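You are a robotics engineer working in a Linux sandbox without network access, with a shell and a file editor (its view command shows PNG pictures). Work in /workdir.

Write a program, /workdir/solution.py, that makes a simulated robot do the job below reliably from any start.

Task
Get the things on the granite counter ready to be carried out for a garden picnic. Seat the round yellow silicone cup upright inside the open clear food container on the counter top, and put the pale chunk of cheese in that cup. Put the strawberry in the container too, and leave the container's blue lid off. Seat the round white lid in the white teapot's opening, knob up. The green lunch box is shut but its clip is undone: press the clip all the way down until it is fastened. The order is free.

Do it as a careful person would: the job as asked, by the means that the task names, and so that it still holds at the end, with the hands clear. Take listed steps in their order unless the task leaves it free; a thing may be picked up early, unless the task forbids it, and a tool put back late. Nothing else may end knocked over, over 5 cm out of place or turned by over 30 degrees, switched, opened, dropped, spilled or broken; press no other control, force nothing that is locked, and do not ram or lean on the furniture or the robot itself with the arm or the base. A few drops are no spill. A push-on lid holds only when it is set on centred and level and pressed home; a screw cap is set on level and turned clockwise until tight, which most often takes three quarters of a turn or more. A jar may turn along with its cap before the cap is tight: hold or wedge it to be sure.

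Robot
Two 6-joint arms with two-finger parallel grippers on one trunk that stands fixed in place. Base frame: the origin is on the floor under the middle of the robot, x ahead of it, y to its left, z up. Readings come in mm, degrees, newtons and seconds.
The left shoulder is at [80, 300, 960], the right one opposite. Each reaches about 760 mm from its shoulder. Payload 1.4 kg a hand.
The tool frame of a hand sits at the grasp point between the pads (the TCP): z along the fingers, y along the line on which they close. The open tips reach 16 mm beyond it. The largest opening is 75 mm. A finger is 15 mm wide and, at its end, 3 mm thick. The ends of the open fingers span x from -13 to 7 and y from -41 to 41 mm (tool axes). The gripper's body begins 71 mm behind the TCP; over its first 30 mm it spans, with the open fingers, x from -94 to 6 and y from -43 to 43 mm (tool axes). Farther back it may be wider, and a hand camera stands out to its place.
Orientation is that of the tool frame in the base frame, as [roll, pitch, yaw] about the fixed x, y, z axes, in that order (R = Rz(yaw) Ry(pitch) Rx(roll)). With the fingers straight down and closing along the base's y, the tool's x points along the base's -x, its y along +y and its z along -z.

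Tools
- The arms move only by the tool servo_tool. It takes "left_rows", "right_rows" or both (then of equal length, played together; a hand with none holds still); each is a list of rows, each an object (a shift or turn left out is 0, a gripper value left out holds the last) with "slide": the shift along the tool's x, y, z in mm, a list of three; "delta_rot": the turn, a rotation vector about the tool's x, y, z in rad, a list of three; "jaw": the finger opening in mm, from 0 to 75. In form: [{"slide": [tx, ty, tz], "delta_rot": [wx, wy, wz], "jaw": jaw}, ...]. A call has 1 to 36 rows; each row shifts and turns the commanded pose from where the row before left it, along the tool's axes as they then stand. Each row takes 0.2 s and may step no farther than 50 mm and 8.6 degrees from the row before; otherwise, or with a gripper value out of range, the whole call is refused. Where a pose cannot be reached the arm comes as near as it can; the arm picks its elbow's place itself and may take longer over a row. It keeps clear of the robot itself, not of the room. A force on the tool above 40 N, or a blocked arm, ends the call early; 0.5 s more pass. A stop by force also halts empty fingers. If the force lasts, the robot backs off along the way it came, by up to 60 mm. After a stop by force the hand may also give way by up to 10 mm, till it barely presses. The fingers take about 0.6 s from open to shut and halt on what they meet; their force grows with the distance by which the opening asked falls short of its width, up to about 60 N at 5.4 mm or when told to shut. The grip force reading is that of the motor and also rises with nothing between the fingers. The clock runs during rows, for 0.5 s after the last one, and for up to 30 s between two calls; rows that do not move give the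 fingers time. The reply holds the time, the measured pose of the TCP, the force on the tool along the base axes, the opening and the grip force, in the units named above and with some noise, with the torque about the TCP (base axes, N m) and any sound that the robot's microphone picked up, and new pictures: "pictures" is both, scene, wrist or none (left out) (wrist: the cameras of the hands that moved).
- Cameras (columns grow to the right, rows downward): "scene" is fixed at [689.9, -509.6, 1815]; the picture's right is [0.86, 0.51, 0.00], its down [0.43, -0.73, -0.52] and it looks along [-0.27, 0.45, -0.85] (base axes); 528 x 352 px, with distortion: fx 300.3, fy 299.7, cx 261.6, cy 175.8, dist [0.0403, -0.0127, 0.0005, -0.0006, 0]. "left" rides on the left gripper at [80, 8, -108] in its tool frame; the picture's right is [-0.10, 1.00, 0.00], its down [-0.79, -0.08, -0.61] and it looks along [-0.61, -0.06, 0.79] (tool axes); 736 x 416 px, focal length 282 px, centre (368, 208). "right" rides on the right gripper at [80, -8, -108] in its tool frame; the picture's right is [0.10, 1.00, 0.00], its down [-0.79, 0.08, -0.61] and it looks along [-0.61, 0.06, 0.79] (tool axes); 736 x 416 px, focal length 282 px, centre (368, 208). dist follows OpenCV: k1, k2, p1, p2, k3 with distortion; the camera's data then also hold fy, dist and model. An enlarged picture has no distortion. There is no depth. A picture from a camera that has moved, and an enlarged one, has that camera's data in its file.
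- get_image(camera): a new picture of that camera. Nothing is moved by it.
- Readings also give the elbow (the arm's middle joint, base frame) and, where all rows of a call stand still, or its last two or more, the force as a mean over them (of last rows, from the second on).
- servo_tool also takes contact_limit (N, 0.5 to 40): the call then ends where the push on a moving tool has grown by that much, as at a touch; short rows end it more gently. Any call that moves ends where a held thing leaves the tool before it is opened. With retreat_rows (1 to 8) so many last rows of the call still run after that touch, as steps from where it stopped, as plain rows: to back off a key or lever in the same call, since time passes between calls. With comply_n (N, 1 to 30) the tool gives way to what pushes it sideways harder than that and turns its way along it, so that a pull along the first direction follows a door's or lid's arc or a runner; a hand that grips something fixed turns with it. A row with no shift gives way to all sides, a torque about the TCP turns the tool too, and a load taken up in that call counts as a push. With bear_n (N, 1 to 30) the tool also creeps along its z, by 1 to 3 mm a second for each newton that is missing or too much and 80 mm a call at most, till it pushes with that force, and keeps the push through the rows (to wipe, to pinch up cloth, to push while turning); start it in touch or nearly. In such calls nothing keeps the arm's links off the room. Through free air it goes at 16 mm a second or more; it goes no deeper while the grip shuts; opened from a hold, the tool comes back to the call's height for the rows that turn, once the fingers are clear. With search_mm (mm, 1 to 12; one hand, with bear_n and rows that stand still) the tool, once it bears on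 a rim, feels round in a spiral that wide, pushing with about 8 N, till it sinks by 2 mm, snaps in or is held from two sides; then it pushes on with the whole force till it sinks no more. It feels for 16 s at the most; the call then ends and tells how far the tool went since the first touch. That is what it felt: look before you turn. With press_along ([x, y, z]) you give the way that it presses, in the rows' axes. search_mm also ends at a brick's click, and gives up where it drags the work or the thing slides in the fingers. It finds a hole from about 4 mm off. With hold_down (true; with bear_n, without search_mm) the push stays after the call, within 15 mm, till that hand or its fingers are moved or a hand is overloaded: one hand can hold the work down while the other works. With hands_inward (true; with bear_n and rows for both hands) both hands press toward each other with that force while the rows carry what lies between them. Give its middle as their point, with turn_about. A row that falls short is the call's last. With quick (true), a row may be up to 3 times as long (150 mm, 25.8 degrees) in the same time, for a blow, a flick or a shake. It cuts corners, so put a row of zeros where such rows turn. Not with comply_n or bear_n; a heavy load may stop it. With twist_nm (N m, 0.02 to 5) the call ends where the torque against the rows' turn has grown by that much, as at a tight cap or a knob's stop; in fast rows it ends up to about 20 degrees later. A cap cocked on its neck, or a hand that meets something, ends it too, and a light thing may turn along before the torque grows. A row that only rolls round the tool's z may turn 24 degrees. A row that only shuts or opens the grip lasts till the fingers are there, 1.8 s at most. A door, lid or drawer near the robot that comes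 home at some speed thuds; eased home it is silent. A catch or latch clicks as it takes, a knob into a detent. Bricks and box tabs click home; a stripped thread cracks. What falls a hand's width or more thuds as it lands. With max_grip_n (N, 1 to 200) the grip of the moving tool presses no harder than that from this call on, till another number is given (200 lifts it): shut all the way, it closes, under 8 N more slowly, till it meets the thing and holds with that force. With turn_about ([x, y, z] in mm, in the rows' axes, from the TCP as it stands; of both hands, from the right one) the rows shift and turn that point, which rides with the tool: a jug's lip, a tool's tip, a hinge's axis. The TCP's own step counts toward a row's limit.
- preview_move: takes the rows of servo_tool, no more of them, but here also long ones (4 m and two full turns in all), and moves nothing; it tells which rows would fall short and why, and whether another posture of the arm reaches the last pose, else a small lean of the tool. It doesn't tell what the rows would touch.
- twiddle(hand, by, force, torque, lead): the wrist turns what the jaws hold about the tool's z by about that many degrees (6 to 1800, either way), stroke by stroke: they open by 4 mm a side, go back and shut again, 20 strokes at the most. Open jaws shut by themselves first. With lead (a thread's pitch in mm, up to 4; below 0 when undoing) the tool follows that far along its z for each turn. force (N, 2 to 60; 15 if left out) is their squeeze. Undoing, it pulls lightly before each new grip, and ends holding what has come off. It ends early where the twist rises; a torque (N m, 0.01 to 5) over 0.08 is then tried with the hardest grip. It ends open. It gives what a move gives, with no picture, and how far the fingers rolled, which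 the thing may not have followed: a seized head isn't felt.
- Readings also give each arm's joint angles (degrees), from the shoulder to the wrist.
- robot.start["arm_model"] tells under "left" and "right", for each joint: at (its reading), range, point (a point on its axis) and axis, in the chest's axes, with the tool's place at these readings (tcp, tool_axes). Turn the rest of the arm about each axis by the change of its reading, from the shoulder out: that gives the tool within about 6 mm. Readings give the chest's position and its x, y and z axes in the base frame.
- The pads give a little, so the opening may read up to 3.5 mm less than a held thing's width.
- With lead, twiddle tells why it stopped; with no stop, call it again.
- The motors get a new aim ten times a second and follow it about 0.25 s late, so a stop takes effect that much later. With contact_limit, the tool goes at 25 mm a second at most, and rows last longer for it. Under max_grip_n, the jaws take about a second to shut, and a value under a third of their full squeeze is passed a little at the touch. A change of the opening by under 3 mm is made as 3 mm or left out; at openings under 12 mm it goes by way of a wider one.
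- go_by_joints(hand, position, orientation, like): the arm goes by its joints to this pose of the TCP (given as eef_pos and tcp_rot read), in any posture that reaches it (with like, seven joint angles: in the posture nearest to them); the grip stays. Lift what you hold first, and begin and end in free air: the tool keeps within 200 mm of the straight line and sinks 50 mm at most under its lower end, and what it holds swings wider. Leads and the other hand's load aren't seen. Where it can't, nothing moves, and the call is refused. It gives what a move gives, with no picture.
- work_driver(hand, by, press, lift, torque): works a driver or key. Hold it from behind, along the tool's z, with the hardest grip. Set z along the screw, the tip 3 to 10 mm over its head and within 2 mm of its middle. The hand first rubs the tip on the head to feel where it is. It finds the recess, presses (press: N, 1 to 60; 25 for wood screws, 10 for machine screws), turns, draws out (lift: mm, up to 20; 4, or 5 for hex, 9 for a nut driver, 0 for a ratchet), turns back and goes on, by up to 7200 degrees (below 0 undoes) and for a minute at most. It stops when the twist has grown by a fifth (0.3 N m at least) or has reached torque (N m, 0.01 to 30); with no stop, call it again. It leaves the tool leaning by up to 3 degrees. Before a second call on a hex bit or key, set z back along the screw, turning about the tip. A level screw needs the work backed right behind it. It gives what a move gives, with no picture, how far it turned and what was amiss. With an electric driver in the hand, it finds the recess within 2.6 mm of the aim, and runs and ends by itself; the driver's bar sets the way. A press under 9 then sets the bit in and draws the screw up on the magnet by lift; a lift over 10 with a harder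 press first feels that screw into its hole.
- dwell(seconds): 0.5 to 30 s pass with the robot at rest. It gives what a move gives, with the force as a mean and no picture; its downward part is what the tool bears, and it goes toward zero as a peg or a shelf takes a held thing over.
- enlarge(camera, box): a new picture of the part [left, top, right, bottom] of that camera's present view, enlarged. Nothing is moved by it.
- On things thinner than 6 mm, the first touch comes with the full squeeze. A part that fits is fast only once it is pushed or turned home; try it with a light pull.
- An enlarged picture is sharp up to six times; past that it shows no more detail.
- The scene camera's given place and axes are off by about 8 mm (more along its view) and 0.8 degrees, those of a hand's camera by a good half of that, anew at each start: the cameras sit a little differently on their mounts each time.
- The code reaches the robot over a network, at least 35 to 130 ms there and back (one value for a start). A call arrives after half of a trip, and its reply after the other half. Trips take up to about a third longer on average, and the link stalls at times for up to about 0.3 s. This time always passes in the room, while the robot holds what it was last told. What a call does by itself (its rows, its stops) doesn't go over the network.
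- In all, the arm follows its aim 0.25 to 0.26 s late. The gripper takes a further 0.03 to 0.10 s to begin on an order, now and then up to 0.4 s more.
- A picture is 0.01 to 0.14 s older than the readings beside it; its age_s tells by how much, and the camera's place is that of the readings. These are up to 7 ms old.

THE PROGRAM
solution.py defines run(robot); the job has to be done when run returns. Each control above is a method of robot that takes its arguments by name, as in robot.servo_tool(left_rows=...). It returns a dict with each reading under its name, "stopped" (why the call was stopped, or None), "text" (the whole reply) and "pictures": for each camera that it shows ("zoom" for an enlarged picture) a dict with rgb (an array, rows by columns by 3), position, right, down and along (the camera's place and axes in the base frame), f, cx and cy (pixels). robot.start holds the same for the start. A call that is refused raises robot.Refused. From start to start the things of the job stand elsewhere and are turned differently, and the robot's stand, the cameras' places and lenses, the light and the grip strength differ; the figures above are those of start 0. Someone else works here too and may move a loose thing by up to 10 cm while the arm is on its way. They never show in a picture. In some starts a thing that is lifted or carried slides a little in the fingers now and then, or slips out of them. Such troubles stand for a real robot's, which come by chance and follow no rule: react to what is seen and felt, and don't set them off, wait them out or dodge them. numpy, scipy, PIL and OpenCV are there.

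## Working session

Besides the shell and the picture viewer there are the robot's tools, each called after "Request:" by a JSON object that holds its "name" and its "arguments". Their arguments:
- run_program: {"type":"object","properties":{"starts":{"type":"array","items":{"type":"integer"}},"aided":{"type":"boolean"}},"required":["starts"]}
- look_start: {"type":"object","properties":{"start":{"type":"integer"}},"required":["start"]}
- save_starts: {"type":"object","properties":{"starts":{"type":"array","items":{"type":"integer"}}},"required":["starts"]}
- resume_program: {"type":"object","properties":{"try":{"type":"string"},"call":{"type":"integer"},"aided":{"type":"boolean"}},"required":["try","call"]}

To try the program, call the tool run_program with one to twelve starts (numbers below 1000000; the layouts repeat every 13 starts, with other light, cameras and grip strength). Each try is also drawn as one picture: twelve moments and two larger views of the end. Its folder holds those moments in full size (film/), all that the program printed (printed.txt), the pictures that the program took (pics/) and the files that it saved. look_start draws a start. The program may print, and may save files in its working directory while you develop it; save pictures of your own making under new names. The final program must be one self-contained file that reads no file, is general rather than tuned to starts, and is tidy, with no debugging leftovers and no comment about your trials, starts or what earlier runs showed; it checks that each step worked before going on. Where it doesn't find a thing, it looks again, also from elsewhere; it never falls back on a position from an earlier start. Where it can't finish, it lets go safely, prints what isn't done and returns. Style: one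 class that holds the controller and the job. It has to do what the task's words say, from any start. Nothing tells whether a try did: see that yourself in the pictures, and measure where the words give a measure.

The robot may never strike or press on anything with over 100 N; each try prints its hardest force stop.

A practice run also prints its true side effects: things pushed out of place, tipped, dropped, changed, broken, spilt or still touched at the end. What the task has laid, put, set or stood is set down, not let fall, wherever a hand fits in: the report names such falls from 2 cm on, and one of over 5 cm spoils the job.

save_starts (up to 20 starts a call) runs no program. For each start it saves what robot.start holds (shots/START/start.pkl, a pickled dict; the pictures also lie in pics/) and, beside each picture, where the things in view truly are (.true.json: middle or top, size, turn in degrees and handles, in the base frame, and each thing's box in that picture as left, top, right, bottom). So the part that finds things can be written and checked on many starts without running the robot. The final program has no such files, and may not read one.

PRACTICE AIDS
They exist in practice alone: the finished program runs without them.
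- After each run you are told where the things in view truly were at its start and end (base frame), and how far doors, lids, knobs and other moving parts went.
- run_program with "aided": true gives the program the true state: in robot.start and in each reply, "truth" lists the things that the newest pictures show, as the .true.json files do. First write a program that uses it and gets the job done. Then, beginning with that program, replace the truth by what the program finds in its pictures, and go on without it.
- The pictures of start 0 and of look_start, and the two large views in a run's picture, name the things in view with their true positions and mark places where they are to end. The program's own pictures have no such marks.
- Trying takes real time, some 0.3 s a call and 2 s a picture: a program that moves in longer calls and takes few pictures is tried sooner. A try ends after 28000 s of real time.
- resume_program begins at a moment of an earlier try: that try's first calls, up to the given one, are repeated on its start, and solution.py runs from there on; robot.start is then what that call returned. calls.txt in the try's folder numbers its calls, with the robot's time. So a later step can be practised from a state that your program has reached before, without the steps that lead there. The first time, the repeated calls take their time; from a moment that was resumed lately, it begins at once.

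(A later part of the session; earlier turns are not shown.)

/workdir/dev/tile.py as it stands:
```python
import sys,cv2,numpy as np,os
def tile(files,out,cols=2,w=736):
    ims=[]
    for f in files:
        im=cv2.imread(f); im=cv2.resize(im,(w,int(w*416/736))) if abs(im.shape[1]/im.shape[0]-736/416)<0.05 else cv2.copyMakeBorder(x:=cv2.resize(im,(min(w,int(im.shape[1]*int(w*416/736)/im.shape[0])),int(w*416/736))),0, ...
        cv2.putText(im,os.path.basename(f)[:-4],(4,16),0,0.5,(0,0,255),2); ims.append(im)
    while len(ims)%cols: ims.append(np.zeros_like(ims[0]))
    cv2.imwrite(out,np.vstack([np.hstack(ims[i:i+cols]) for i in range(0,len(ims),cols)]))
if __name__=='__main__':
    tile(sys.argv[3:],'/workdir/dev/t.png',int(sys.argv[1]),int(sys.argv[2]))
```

View /workdir/dev/t.png

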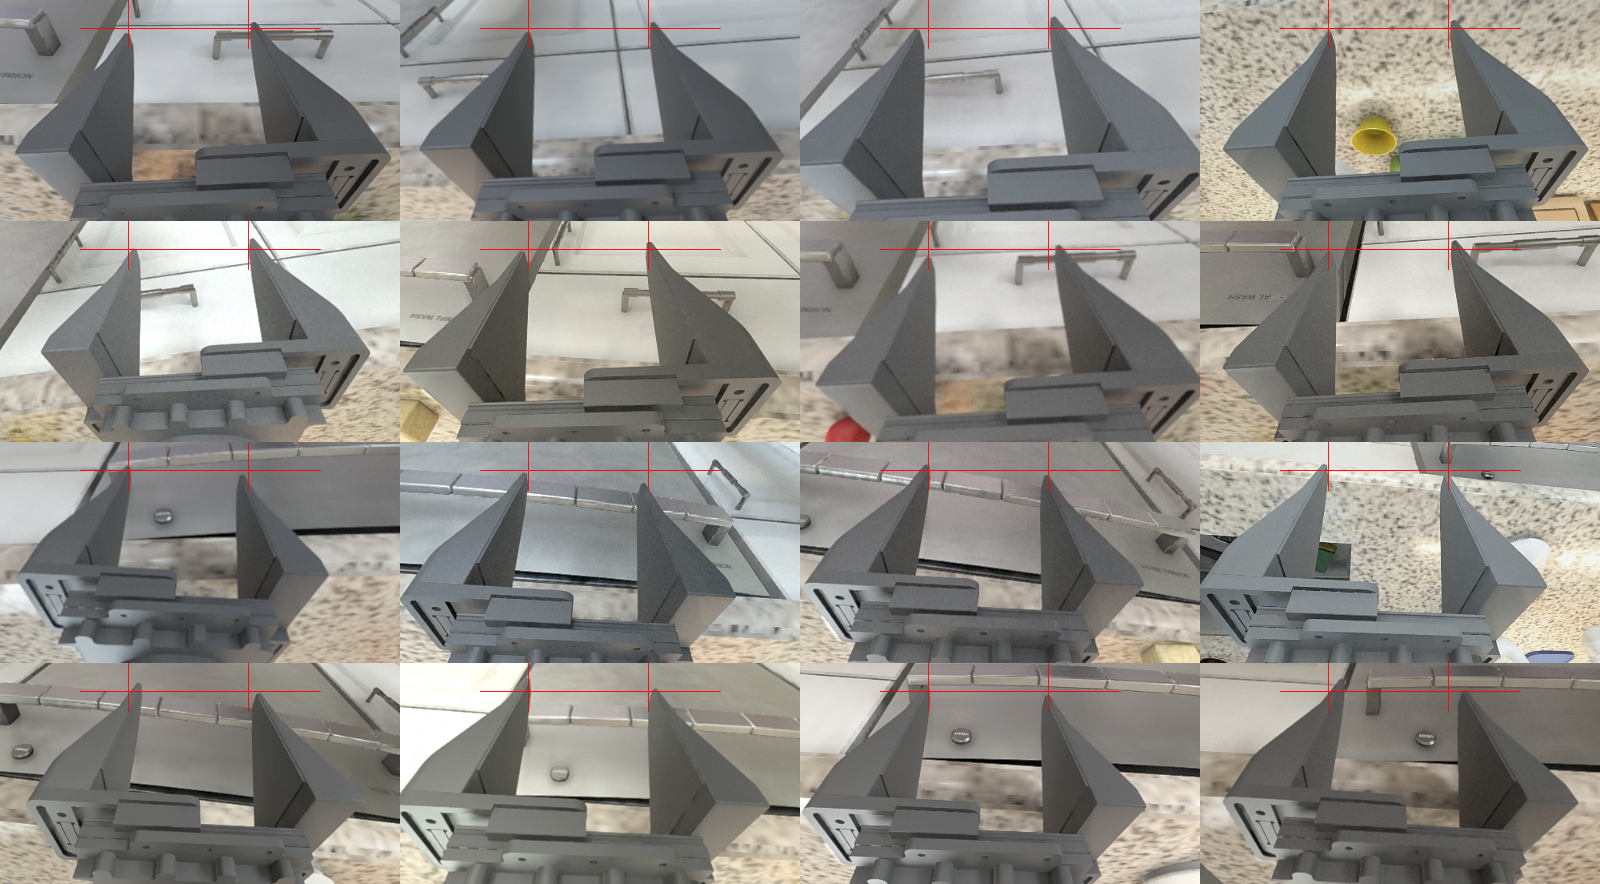

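```bash
cd /workdir
cat > dev/geo.py <<'E'
import numpy as np, cv2
def rv(v):
    return cv2.Rodrigues(np.asarray(v,float))[0]
def lg(R):
    from scipy.spatial.transform import Rotation
    return Rotation.from_matrix(R).as_rotvec()
def turn(axis,deg):
    a=np.radians(np.asarray(deg,float)); c,s=np.cos(a),np.sin(a)
    R=np.zeros(a.shape+(3,3)); i,j=(axis+1)%3,(axis+2)%3
    R[...,axis,axis]=1; R[...,i,i]=c; R[...,j,j]=c; R[...,j,i]=s; R[...,i,j]=-s
    return R
def rpy(a): return turn(2,a[2])@turn(1,a[1])@turn(0,a[0])
def ori(az,tilt,roll=0,lean=0): return turn(2,az)@turn(1,180-np.asarray(tilt,float))@turn(0,lean)@turn(2,roll)
BASE={'left':np.array([60.,300,960]),'right':np.array([60.,-300,960])}
SIDE={'left':1,'right':-1}
L0,L1,L2,L3=20.,264.,252.3,73.8
BEND=13.8
TCP=np.array([44.1,0,166.7])
# q: az, shoulder, elbow, wrist pitch, lean, roll (degrees)
def fk(h,q,full=False):
    q=np.asarray(q,float)
    A=turn(2,q[...,0]); s=BASE[h]+A[...,0]*L0
    e=s+(A@turn(1,q[...,1]))[...,2]*L1
    w=e+(A@turn(1,q[...,1]+q[...,2]-BEND))[...,2]*L2
    B=A@turn(1,q[...,1]+q[...,2]+q[...,3])
    c=w+B[...,2]*L3
    R=B@turn(0,q[...,4])@turn(2,q[...,5])
    p=c+R@TCP
    return (p,R,s,e,w,c) if full else (p,R)
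def ik(h,p,R):
    c=np.asarray(p,float)-R@TCP-BASE[h]
    az=np.degrees(np.arctan2(c[...,1],c[...,0]))
    M=np.swapaxes(turn(2,az),-1,-2)@R
    lean=-np.degrees(np.arcsin(np.clip(M[...,1,2],-1,1)))
    pitch=np.degrees(np.arctan2(M[...,0,2],M[...,2,2])); pitch=np.where(pitch<-60,pitch+360,pitch)
    roll=np.degrees(np.arctan2(M[...,1,0],M[...,1,1]))
    r=np.hypot(c[...,0],c[...,1])-L0-L3*np.sin(np.radians(pitch)); z=c[...,2]-L3*np.cos(np.radians(pitch))
    d=np.hypot(r,z)
    bend=np.arccos(np.clip((d*d-L1*L1-L2*L2)/(2*L1*L2),-1,1))
    sh=np.degrees(np.arctan2(r,z)-np.arctan2(L2*np.sin(bend),L1+L2*np.cos(bend)))
    el=np.degrees(bend)+BEND
    q=np.stack([az,sh,el,pitch-sh-el,lean,roll],-1)
    return q,L1+L2-d
def readq(h,r):
    j=r[h+'_joint angles']; s=SIDE[h]
    return np.array([-s*j[0],j[1],j[3],j[4],-s*(j[5]-90),-s*j[6]])
E
cd dev; python3 - <<'E'
import pickle
from geo import *
np.set_printoptions(suppress=True,precision=2,linewidth=150)
log=pickle.load(open('../runs/003_start0/log.pkl','rb'))
for r in log[5:]:
  for h in ('left','right'):
    if h not in r['pictures']: continue
    p,R=np.array(r[h+'_eef_pos']),rpy(r[h+'_tcp_rot'])
    q,m=ik(h,p,R)
    P=r['pictures'][h]; C=np.array([P['right'],P['down'],P['along']]).T
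    print(h,q,readq(h,r)-q,R.T@(P['position']-p),np.degrees(lg(R.T@C)))
print(R.T@C)
E
```

```text
right [-0.12  3.55 88.86 87.59 -0.4  -0.22] [ 0.02 -0.05  0.14 -0.09 -0.    0.02] [  79.32   -8.02 -106.56] [-30.48 -27.84  81.17]
left [-2.36  7.46 84.43 87.51  0.4  -0.06] [ 0.06  0.04 -0.03 -0.01  0.    0.06] [  78.9     8.34 -107.99] [-28.32 -31.41  91.82]
left [-13.56  19.71  78.03  82.16   0.2   -1.16] [ 0.06 -0.01 -0.03 -0.06  0.    0.06] [  78.95    8.44 -107.87] [-28.34 -31.49  91.85]
left [ 7.99 16.05 79.69 84.66 -0.    0.39] [ 0.01 -0.05  0.11 -0.06  0.    0.01] [  78.97    8.12 -107.65] [-28.39 -31.47  91.88]
left [23.02  9.02 86.92 74.39  0.88  5.15] [-0.02  0.08 -0.02  0.01  0.02  0.05] [  78.76    7.95 -107.51] [-28.32 -31.42  91.89]
left [  9.2   -9.89 101.97  87.34   0.62   1.7 ] [-0.1  -0.01 -0.07  0.06 -0.02 -0.1 ] [  78.64    8.16 -108.12] [-28.39 -31.36  91.83]
right [ 6.42  9.15 82.76 87.67 -0.39  1.42] [-0.02  0.05 -0.06  0.03 -0.01 -0.02] [  79.22   -7.92 -106.71] [-30.44 -27.76  81.16]
right [32.16 26.65 72.88 79.98  0.06  6.96] [ 0.04 -0.05  0.02  0.02  0.04  0.04] [  79.13   -8.08 -106.79] [-30.5  -27.82  81.19]
right [28.38 37.03 41.83 80.65  0.92  3.26] [ 0.02  0.07 -0.23  0.15  0.08 -0.06] [  79.24   -8.19 -106.64] [-30.42 -27.77  81.11]
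right [-10.29  15.65  59.71  83.94  -0.2    0.01] [-0.01 -0.05  0.09 -0.04 -0.   -0.01] [  79.83   -7.75 -106.63] [-30.47 -27.84  81.14]
right [-15.62 -10.02 101.83  87.44  -0.57  -5.42] [ 0.02 -0.08  0.07 -0.04  0.07  0.02] [  79.36   -7.72 -106.79] [-30.5  -27.85  81.16]
[[ 0.1  -0.79 -0.61]
 [ 1.    0.08  0.06]
 [ 0.   -0.61  0.79]]
```

```bash
cd /workdir; cat > dev/ctl.py <<'E'
import numpy as np, pickle, cv2
from geo import *
np.set_printoptions(suppress=True,precision=1,linewidth=160)
class Ctl:
    def __init__(s,robot):
        s.robot=robot; s.last=robot.start; s.log=[robot.start]
        s.cmd={h:s.read(h) for h in BASE}
        s.T={a['name']:a for a in robot.start.get('truth',[])}
    def read(s,h): return np.array(s.last[h+'_eef_pos']),rpy(s.last[h+'_tcp_rot'])
    def keep(s,r):
        if 'left_eef_pos' in r: s.last=r
        s.log.append(r); return r
    def send(s,h,poses,jaw=None,**kw):
        p0,R0=s.cmd[h]; rows=[]
        for p,R in poses:
            row={'slide':(R0.T@(p-p0)).tolist(),'delta_rot':lg(R0.T@R).tolist()}
            if jaw is not None: row['jaw']=jaw
            rows.append(row); p0,R0=p,R
        for i in range(0,len(rows),36):
            k=dict(kw)
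            if i+36<len(rows): k.pop('pictures',None)
            r=s.keep(s.robot.servo_tool(**{h+'_rows':rows[i:i+36]},**k))
            if r['stopped'] or 'out of reach' in r['text']:
                print('!!',r['stopped'],[l for l in r['text'].split('\n') if 'reach' in l]); s.cmd[h]=s.read(h); return r
        s.cmd[h]=(p0,R0); return r
    def line(s,h,p,R=None,step=25,**kw):
        p0,R0=s.cmd[h]; R=R0 if R is None else R; w=lg(R0.T@R); p=np.array(p,float)
        n=int(max(1,np.ceil(np.linalg.norm(p-p0)/step),np.ceil(np.degrees(np.linalg.norm(w))/6)))
        return s.send(h,[(p0+(p-p0)*t,R0@rv(w*t)) for t in np.arange(1,n+1)/n],**kw)
    def swing(s,h,p,R,**kw):
        q0,_=ik(h,*s.cmd[h]); q1,m=ik(h,np.array(p,float),R)
        if m<0 or abs(q1[3])>87 or abs(q1[5])>112: print('unreachable',p,q1,m); return None
        n=1
        while True:
            P,Rs=fk(h,q0+np.linspace(0,1,n+1)[:,None]*(q1-q0))
            if np.linalg.norm(np.diff(P,axis=0),axis=1).max()<35 and max(np.linalg.norm(lg(Rs[i].T@Rs[i+1])) for i in range(n))<0.125: break
            n+=1
        return s.send(h,list(zip(P[1:],Rs[1:])),**kw)
    def err(s,h):
        p,R=s.read(h); return p-s.cmd[h][0],np.degrees(lg(R@s.cmd[h][1].T))
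    def zoom(s,cam,P,X,rad):
        d=np.array(X)-P['position']; z=d@P['along']
        u,v=P['f']*(d@P['right'])/z+P['cx'],P['f']*(d@P['down'])/z+P['cy']; r=P['f']*rad/z
        H,W=P['rgb'].shape[:2]
        box=[int(max(0,u-r*W/H)),int(max(0,v-r)),int(min(W,u+r*W/H)),int(min(H,v+r))]
        try: return s.keep(s.robot.enlarge(camera=cam,box=box))
        except Exception as e: print('zoom',box,e)
    def save(s): pickle.dump(s.log,open('log.pkl','wb'))
E
cat > solution.py <<'E'
import sys
sys.path.insert(0,'/workdir/dev')
from ctl import *
def run(robot):
    c=Ctl(robot); S=robot.start['pictures']['scene']
    for h,y in(('left',300),('right',-300)):
        c.line(h,[300,y,1010],ori(0,5))
        c.swing(h,[380,y,1100],ori(0,30))
    c.swing('right',[480,-200,1180],ori(10,70,0)); print(c.err('right'))
    r=c.swing('left',[400,120,1130],ori(-70,50,0),pictures='wrist'); print(c.err('left'))
    c.zoom('left',r['pictures']['left'],[410,-210,1190],120)
    c.zoom('scene',S,[410,-210,1190],120)
    c.swing('right',[480,-200,1180],ori(10,70,-90))
    r=c.keep(robot.get_image(camera='left'))
    c.zoom('left',r['pictures']['left'],[410,-210,1190],120)
    c.zoom('scene',S,[410,-210,1190],120)
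    c.swing('right',[330,-400,1100],ori(-10,30,0))
    c.swing('left',[380,200,1100],ori(-20,30,0))
    for n,rad in(('teapot lid',60),('teapot',110),('food container',70),('lunch box clip',70),('muffin cup',50)):
        c.zoom('scene',S,c.T[n]['centre'],rad)
    r=c.swing('left',[400,-60,1000],ori(-62,40,0),pictures='wrist')
    for n,rad in(('teapot lid',50),('teapot',110),('food container',70)):
        c.zoom('left',r['pictures']['left'],c.T[n]['centre'],rad)
    c.swing('left',[380,200,1100],ori(-20,30,0))
    c.swing('left',[300,400,1100],ori(20,30,0))
    c.swing('right',[330,-200,1100],ori(20,30,0))
    r=c.swing('right',[440,90,1010],ori(60,35,0),pictures='wrist')
    for n,rad in(('lunch box clip',60),('muffin cup',50),('strawberry',40)):
        c.zoom('right',r['pictures']['right'],c.T[n]['centre'],rad)
    c.save()
E
```

```text
(no output)
```

Request:
{"name": "run_program", "arguments": {"starts": [9], "aided": true}}

```text
start 9: the program ran to its end; ended at 34 s after 30 calls; force stops 0; side effects: none; picture: runs/004_start9/film.png
truly, at the start (base frame, mm): muffin cup middle [601.0, 95.0, 930.0], turned 75.0 degrees; food container middle [575.0, -25.0, 943.0], turned -179.0 degrees; parmesan chunk middle [550.0, -133.0, 927.0], turned 112.0 degrees; strawberry middle [470.0, 9.0, 928.0], turned -108.0 degrees; teapot lid middle [497.0, -267.0, 934.0], turned 44.0 degrees; teapot middle [787.0, -275.0, 973.0], turned -67.0 degrees; lunch box clip middle [539.0, 260.0, 976.0], turned to 90.0 degrees (shut 0.0, open 90.0); dishwasher start button middle [426.0, -275.0, 835.0], slid to -0.0 (shut 0.0, open 3.0); lunch box middle [626.0, 260.0, 936.0], turned -90.0 degrees; lunch box lid middle [627.0, 262.0, 982.0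], turned to -0.0 degrees (shut 0.0, open 105.0); narrow cabinet drawer middle [631.0, 437.0, 775.0], slid to 0.0 (shut 0.0, open 400.0)
truly, at the end (base frame, mm): muffin cup middle [601.0, 95.0, 930.0], turned 75.0 degrees; food container middle [575.0, -25.0, 943.0], turned -179.0 degrees; parmesan chunk middle [550.0, -133.0, 927.0], turned 112.0 degrees; strawberry middle [470.0, 9.0, 928.0], turned -108.0 degrees; teapot lid middle [497.0, -267.0, 934.0], turned 44.0 degrees; teapot middle [787.0, -275.0, 973.0], turned -67.0 degrees; lunch box clip middle [539.0, 260.0, 976.0], turned to 90.0 degrees (shut 0.0, open 90.0); lunch box lid middle [627.0, 262.0, 982.0], turned to -0.0 degrees (shut 0.0, open 105.0); lunch box middle [626.0, 260.0, 936.0], turned -90.0 degrees; lid middle [770.0, -50.0, 919.0], turned -90.0 degrees; dishwasher start button middle [426.0, -275.0, 835.0], slid to -0.0 (shut 0.0, open 3.0)
truly, parts that move: lunch box clip turns from 0 (shut) to 90 (open) degrees: 90 at the start, 90 to 90 on the way, 90 at the end; dishwasher start button slides from 0 (shut) to 3 (open) mm: -0 at the start, -0 to -0 on the way, -0 at the end; lunch box lid turns from 0 (shut) to 105 (open) degrees: -0 at the start, -0 to -0 on the way, -0 at the end; narrow cabinet drawer slides from 0 (shut) to 400 (open) mm: 0 at the start, 0 to 0 on the way, 0 at the end
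(array([ 0.5,  0.7, -2.3]), array([-0.3,  0.6, -0.1]))
(array([-1.7,  3. , -1.1]), array([0.5, 0.7, 0.7]))
```

```bash
cd /workdir; python3 dev/tile.py 3 640 $(ls runs/004_start9/pics/*zoom.png)
```

```text
(no output)
```

View /workdir/dev/t.png

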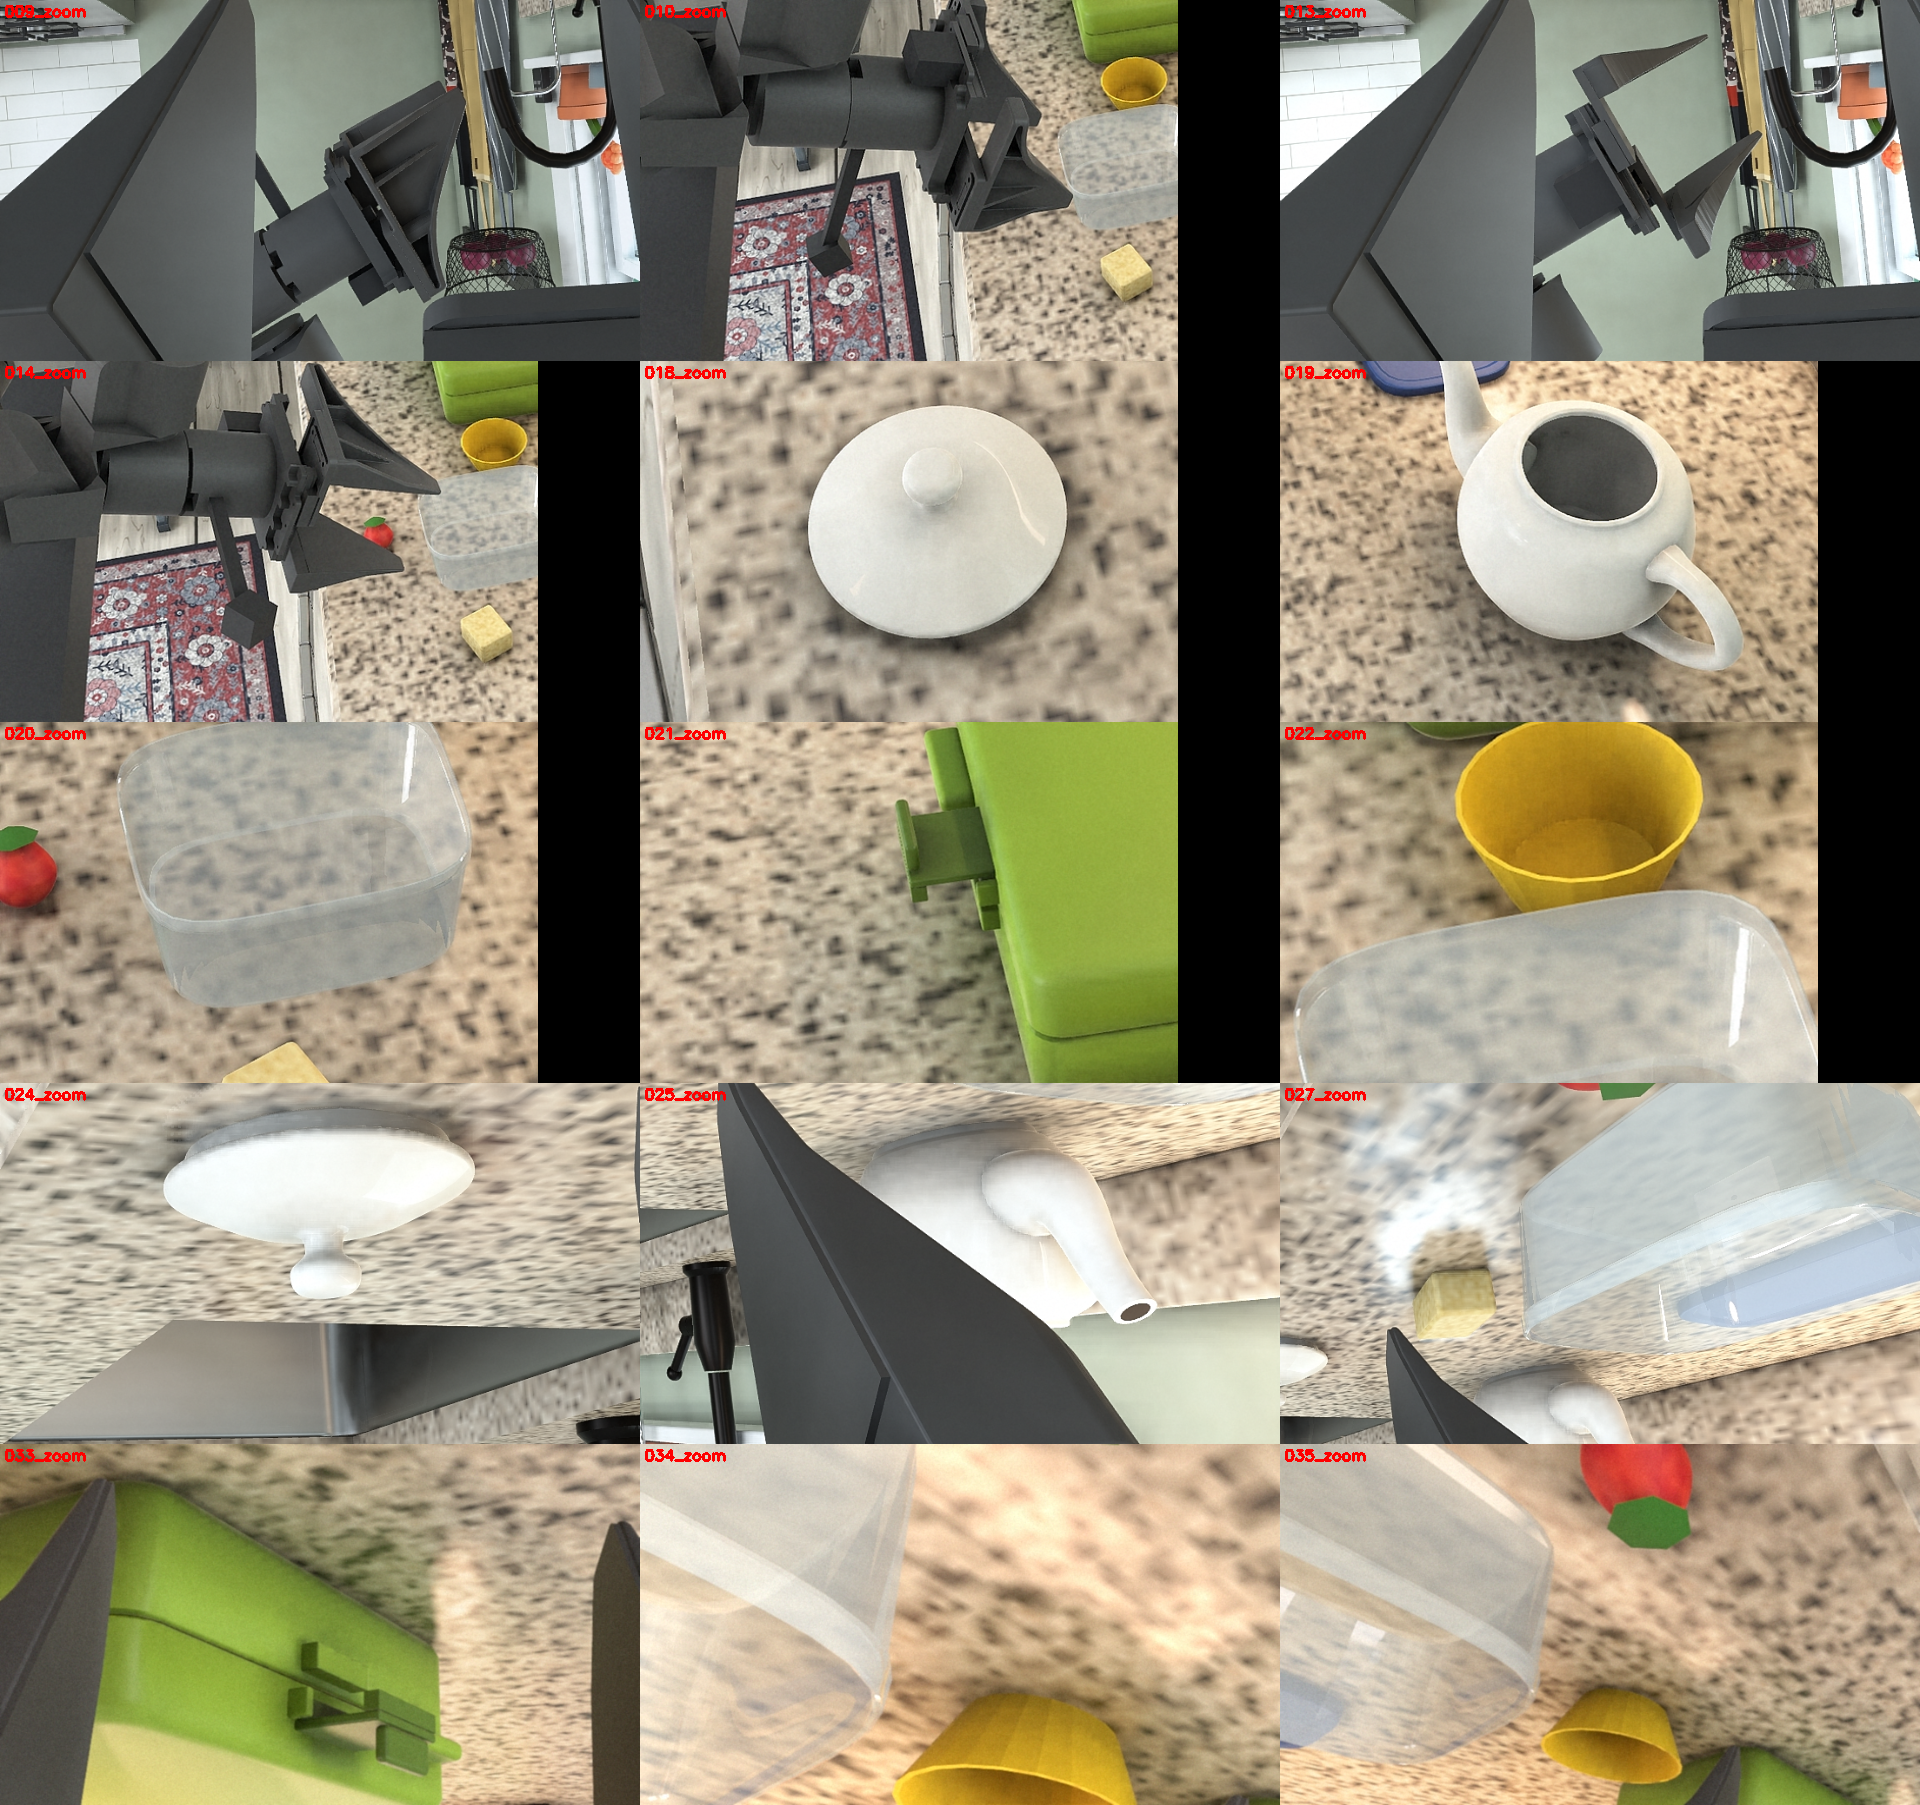

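```bash
cd /workdir; cat > dev/plan_views.py <<'E'
from geo import *
np.set_printoptions(suppress=True,precision=0,linewidth=160)
V=[(-5,10,62,88,0,0),(-30,15,52,86,0,0),(-50,22,45,86,0,0),(15,15,52,86,0,0),(-15,25,25,75,0,90),(-40,25,25,75,0,90),(-10,25,25,75,0,-90),(-20,40,35,70,0,0),(-20,52,25,45,0,0)]
for q in V:
    p,R=fk('left',q); print(q,p,'tilt',180-sum(q[1:4]),'cam',p+R@[80,8,-108],'view',R@[-61,-6,79])
E
cd dev; python3 plan_views.py; cd ..
cat > solution.py <<'E'
import sys
sys.path.insert(0,'/workdir/dev')
from ctl import *
V=[(-5,12,62,86,0,0),(-30,15,52,86,0,0),(-50,22,45,86,0,0),(15,15,52,86,0,0),(-15,25,25,75,0,90),(-40,25,25,75,0,90),(-10,25,25,75,0,-90),(-20,40,35,70,0,0),(-20,45,25,52,0,0),(-35,30,50,70,-20,30)]
def run(robot):
    c=Ctl(robot)
    for h,y in(('left',300),('right',-300)):
        c.line(h,[300,y,1010],ori(0,5))
        s=SIDE[h]; c.swing(h,*fk(h,np.array([20,5,70,86,0,0])*[s,1,1,1,s,s]))
    for h in BASE:
        s=SIDE[h]
        for i,q in enumerate(V):
            P=fk(h,np.array(q)*[s,1,1,1,s,s])
            if h=='right' and i in(7,8): P=(P[0]+[-30,0,50],P[1])
            if i==0:
                c.swing(h,*P,jaw=75,pictures='wrist'); c.send(h,[c.cmd[h]]*4,jaw=37,pictures='wrist'); c.send(h,[c.cmd[h]]*4,jaw=0,pictures='wrist')
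            else: c.swing(h,*P,pictures='wrist')
        c.swing(h,*fk(h,np.array([20,5,70,86,0,0])*[s,1,1,1,s,s]))
    c.keep(robot.get_image(camera='scene'))
    c.save()
E
```

```text
(-5, 10, 62, 88, 0, 0) [ 380.  272. 1112.] tilt 20 cam [ 269.  290. 1186.] view [ 83. -13. -53.]
(-30, 15, 52, 86, 0, 0) [ 372.  120. 1132.] tilt 27 cam [ 272.  187. 1192.] view [ 75. -50. -43.]
(-50, 22, 45, 86, 0, 0) [ 311.    1. 1122.] tilt 27 cam [ 240.   98. 1182.] view [ 53. -73. -43.]
(15, 15, 52, 86, 0, 0) [ 408.  393. 1132.] tilt 27 cam [ 290.  370. 1192.] view [ 89.  18. -43.]
(-15, 25, 25, 75, 0, 90) [ 533.  219. 1265.] tilt 55 cam [ 472.  318. 1333.] view [ 43. -75. -50.]
(-40, 25, 25, 75, 0, 90) [ 454.   27. 1265.] tilt 55 cam [ 441.  142. 1333.] view [  8. -86. -50.]
(-10, 25, 25, 75, 0, -90) [ 523.  174. 1265.] tilt 55 cam [ 417.  111. 1320.] view [ 78.  48. -40.]
(-20, 40, 35, 70, 0, 0) [ 542.  125. 1061.] tilt 35 cam [ 425.  176. 1104.] view [ 87. -38. -30.]
(-20, 52, 25, 45, 0, 0) [ 656.   83. 1071.] tilt 58 cam [ 532.  137. 1061.] view [ 91. -40.  10.]
```

Request:
{"name": "run_program", "arguments": {"starts": [0,3,9,12], "aided": true}}

```text
start 0: the program ran to its end; ended at 74 s after 29 calls; force stops 0; side effects: none; picture: runs/005_start0/film.png
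truly, at the start (base frame, mm): muffin cup middle [577.0, 217.0, 930.0], turned -76.0 degrees; food container middle [566.0, 98.0, 943.0], turned -165.0 degrees; parmesan chunk middle [406.0, 77.0, 927.0], turned -130.0 degrees; strawberry middle [430.0, 295.0, 928.0], turned 155.0 degrees; teapot lid middle [408.0, -32.0, 934.0], turned -101.0 degrees; teapot middle [615.0, -295.0, 973.0], turned 179.0 degrees; lunch box clip middle [489.0, 383.0, 976.0], turned to 90.0 degrees (shut 0.0, open 90.0); dishwasher start button middle [376.0, -325.0, 835.0], slid to -0.0 (shut 0.0, open 3.0); lunch box middle [576.0, 383.0, 936.0], turned -90.0 degrees; lunch box lid middle [577.0, 385.0, 982.0], turned to -0.0 degrees (shut 0.0, open 105.0); narrow cabinet drawer middle [581.0, 387.0, 775.0], slid to 0.0 (shut 0.0, open 400.0); dishwasher door middle [405.0, -122.0, 489.0], turned to 0.0 degrees (shut 0.0, open 88.0)
truly, at the end (base frame, mm): muffin cup middle [577.0, 217.0, 930.0], turned -76.0 degrees; food container middle [566.0, 98.0, 943.0], turned -165.0 degrees; parmesan chunk middle [406.0, 77.0, 927.0], turned -130.0 degrees; strawberry middle [430.0, 295.0, 928.0], turned 155.0 degrees; teapot lid middle [408.0, -32.0, 934.0], turned -101.0 degrees; teapot middle [615.0, -295.0, 973.0], turned 179.0 degrees; lunch box clip middle [489.0, 383.0, 976.0], turned to 90.0 degrees (shut 0.0, open 90.0); lunch box lid middle [577.0, 385.0, 982.0], turned to -0.0 degrees (shut 0.0, open 105.0); lunch box middle [576.0, 383.0, 936.0], turned -90.0 degrees
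truly, parts that move: lunch box clip turns from 0 (shut) to 90 (open) degrees: 90 at the start, 90 to 90 on the way, 90 at the end; dishwasher start button slides from 0 (shut) to 3 (open) mm: -0 at the start, -0 to -0 on the way, -0 at the end; lunch box lid turns from 0 (shut) to 105 (open) degrees: -0 at the start, -0 to -0 on the way, -0 at the end; narrow cabinet drawer slides from 0 (shut) to 400 (open) mm: 0 at the start, 0 to 0 on the way, 0 at the end; dishwasher door turns from 0 (shut) to 88 (open) degrees: 0 at the start, 0 to 0 on the way, 0 at the end
unreachable [ 511.7 -124.7 1111.5] [21.4 44.1 13.8 87.1  0.8  1.1] -4.555181255272487
unreachable [ 590.9  -95.8 1172.2] [21.3 44.3 13.8 63.9  1.1  0.7] -10.743884295782323

start 3: the program ran to its end; ended at 71 s after 29 calls; force stops 0; side effects: none; picture: runs/005_start3/film.png
truly, at the start (base frame, mm): muffin cup middle [531.0, 244.0, 930.0], turned -18.0 degrees; food container middle [662.0, 124.0, 943.0], turned 115.0 degrees; parmesan chunk middle [520.0, 51.0, 927.0], turned -31.0 degrees; strawberry middle [467.0, 134.0, 928.0], turned 0.0 degrees; teapot lid middle [419.0, -221.0, 934.0], turned -2.0 degrees; teapot middle [679.0, -236.0, 973.0], turned -53.0 degrees; lunch box clip middle [591.0, 360.0, 976.0], turned to 90.0 degrees (shut 0.0, open 90.0); dishwasher start button middle [326.0, -275.0, 835.0], slid to -0.0 (shut 0.0, open 3.0); narrow cabinet drawer middle [531.0, 437.0, 775.0], slid to 0.0 (shut 0.0, open 400.0); lunch box lid middle [679.0, 362.0, 982.0], turned to -0.0 degrees (shut 0.0, open 105.0); lunch box middle [678.0, 360.0, 936.0], turned -90.0 degrees
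truly, at the end (base frame, mm): muffin cup middle [531.0, 244.0, 930.0], turned -18.0 degrees; food container middle [662.0, 124.0, 943.0], turned 115.0 degrees; parmesan chunk middle [520.0, 51.0, 927.0], turned -31.0 degrees; strawberry middle [467.0, 134.0, 928.0], turned 0.0 degrees; teapot lid middle [419.0, -221.0, 934.0], turned -2.0 degrees; teapot middle [679.0, -236.0, 973.0], turned -53.0 degrees; lunch box clip middle [591.0, 360.0, 976.0], turned to 90.0 degrees (shut 0.0, open 90.0); lunch box lid middle [679.0, 362.0, 982.0], turned to -0.0 degrees (shut 0.0, open 105.0); lunch box middle [678.0, 360.0, 936.0], turned -90.0 degrees
truly, parts that move: lunch box clip turns from 0 (shut) to 90 (open) degrees: 90 at the start, 90 to 90 on the way, 90 at the end; dishwasher start button slides from 0 (shut) to 3 (open) mm: -0 at the start, -0 to -0 on the way, -0 at the end; narrow cabinet drawer slides from 0 (shut) to 400 (open) mm: 0 at the start, 0 to 0 on the way, 0 at the end; lunch box lid turns from 0 (shut) to 105 (open) degrees: -0 at the start, -0 to -0 on the way, -0 at the end; garbage disposal switch turns from -24 (shut) to 24 (open) degrees: -24 at the start, -24 to -24 on the way, -24 at the end
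unreachable [ 511.7 -124.7 1111.5] [21.4 44.1 13.8 87.1  0.8  1.1] -4.555181255272487
unreachable [ 590.9  -95.8 1172.2] [21.3 44.3 13.8 63.9  1.1  0.7] -10.743884295782323

start 9: the program ran to its end; ended at 72 s after 29 calls; force stops 0; side effects: none; picture: runs/005_start9/film.png
truly, at the start (base frame, mm): muffin cup middle [601.0, 95.0, 930.0], turned 75.0 degrees; food container middle [575.0, -25.0, 943.0], turned -179.0 degrees; parmesan chunk middle [550.0, -133.0, 927.0], turned 112.0 degrees; strawberry middle [470.0, 9.0, 928.0], turned -108.0 degrees; teapot lid middle [497.0, -267.0, 934.0], turned 44.0 degrees; teapot middle [787.0, -275.0, 973.0], turned -67.0 degrees; lunch box clip middle [539.0, 260.0, 976.0], turned to 90.0 degrees (shut 0.0, open 90.0); dishwasher start button middle [426.0, -275.0, 835.0], slid to -0.0 (shut 0.0, open 3.0); lunch box middle [626.0, 260.0, 936.0], turned -90.0 degrees; lunch box lid middle [627.0, 262.0, 982.0], turned to -0.0 degrees (shut 0.0, open 105.0); narrow cabinet drawer middle [631.0, 437.0, 775.0], slid to 0.0 (shut 0.0, open 400.0)
truly, at the end (base frame, mm): muffin cup middle [601.0, 95.0, 930.0], turned 75.0 degrees; food container middle [575.0, -25.0, 943.0], turned -179.0 degrees; parmesan chunk middle [550.0, -133.0, 927.0], turned 112.0 degrees; strawberry middle [470.0, 9.0, 928.0], turned -108.0 degrees; teapot lid middle [497.0, -267.0, 934.0], turned 44.0 degrees; teapot middle [787.0, -275.0, 973.0], turned -67.0 degrees; lunch box clip middle [539.0, 260.0, 976.0], turned to 90.0 degrees (shut 0.0, open 90.0); dishwasher start button middle [426.0, -275.0, 835.0], slid to -0.0 (shut 0.0, open 3.0); lunch box lid middle [627.0, 262.0, 982.0], turned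 to -0.0 degrees (shut 0.0, open 105.0); lunch box middle [626.0, 260.0, 936.0], turned -90.0 degrees
truly, parts that move: lunch box clip turns from 0 (shut) to 90 (open) degrees: 90 at the start, 90 to 90 on the way, 90 at the end; dishwasher start button slides from 0 (shut) to 3 (open) mm: -0 at the start, -0 to -0 on the way, -0 at the end; lunch box lid turns from 0 (shut) to 105 (open) degrees: -0 at the start, -0 to -0 on the way, -0 at the end; narrow cabinet drawer slides from 0 (shut) to 400 (open) mm: 0 at the start, 0 to 0 on the way, 0 at the end
unreachable [ 511.7 -124.7 1111.5] [21.4 44.1 13.8 87.1  0.8  1.1] -4.555181255272487
unreachable [ 590.9  -95.8 1172.2] [21.3 44.3 13.8 63.9  1.1  0.7] -10.743884295782323

start 12: the program ran to its end; ended at 72 s after 29 calls; force stops 0; side effects: none; picture: runs/005_start12/film.png
truly, at the start (base frame, mm): muffin cup middle [577.0, 188.0, 930.0], turned 142.0 degrees; food container middle [726.0, -9.0, 943.0], turned -11.0 degrees; parmesan chunk middle [602.0, 15.0, 927.0], turned 77.0 degrees; strawberry middle [629.0, 105.0, 928.0], turned -16.0 degrees; teapot lid middle [570.0, -153.0, 934.0], turned 100.0 degrees; teapot middle [721.0, -330.0, 973.0], turned 4.0 degrees; lunch box clip middle [639.0, 319.0, 976.0], turned to 90.0 degrees (shut 0.0, open 90.0); dishwasher start button middle [526.0, -275.0, 835.0], slid to -0.0 (shut 0.0, open 3.0); lunch box middle [726.0, 319.0, 936.0], turned -90.0 degrees; lunch box lid middle [727.0, 321.0, 982.0], turned to -0.0 degrees (shut 0.0, open 105.0); narrow cabinet drawer middle [731.0, 437.0, 775.0], slid to 0.0 (shut 0.0, open 400.0)
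truly, at the end (base frame, mm): muffin cup middle [577.0, 188.0, 930.0], turned 142.0 degrees; food container middle [726.0, -9.0, 943.0], turned -11.0 degrees; parmesan chunk middle [602.0, 15.0, 927.0], turned 77.0 degrees; strawberry middle [629.0, 105.0, 928.0], turned -16.0 degrees; teapot lid middle [570.0, -153.0, 934.0], turned 100.0 degrees; teapot middle [721.0, -330.0, 973.0], turned 4.0 degrees; lunch box clip middle [639.0, 319.0, 976.0], turned to 90.0 degrees (shut 0.0, open 90.0); dishwasher start button middle [526.0, -275.0, 835.0], slid to -0.0 (shut 0.0, open 3.0); lunch box lid middle [727.0, 321.0, 982.0], turned to -0.0 degrees (shut 0.0, open 105.0); lunch box middle [726.0, 319.0, 936.0], turned -90.0 degrees
truly, parts that move: lunch box clip turns from 0 (shut) to 90 (open) degrees: 90 at the start, 90 to 90 on the way, 90 at the end; dishwasher start button slides from 0 (shut) to 3 (open) mm: -0 at the start, -0 to -0 on the way, -0 at the end; lunch box lid turns from 0 (shut) to 105 (open) degrees: -0 at the start, -0 to -0 on the way, -0 at the end; narrow cabinet drawer slides from 0 (shut) to 400 (open) mm: 0 at the start, 0 to 0 on the way, 0 at the end
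unreachable [ 511.7 -124.7 1111.5] [21.4 44.1 13.8 87.1  0.8  1.1] -4.555181255272487
unreachable [ 590.9  -95.8 1172.2] [21.3 44.3 13.8 63.9  1.1  0.7] -10.743884295782323
```

```bash
cd /workdir; python3 dev/tile.py 3 600 $(ls runs/005_start12/pics/*left.png | tail -11) $(ls runs/005_start12/pics/*right.png | tail -4)
```

```text
(no output)
```

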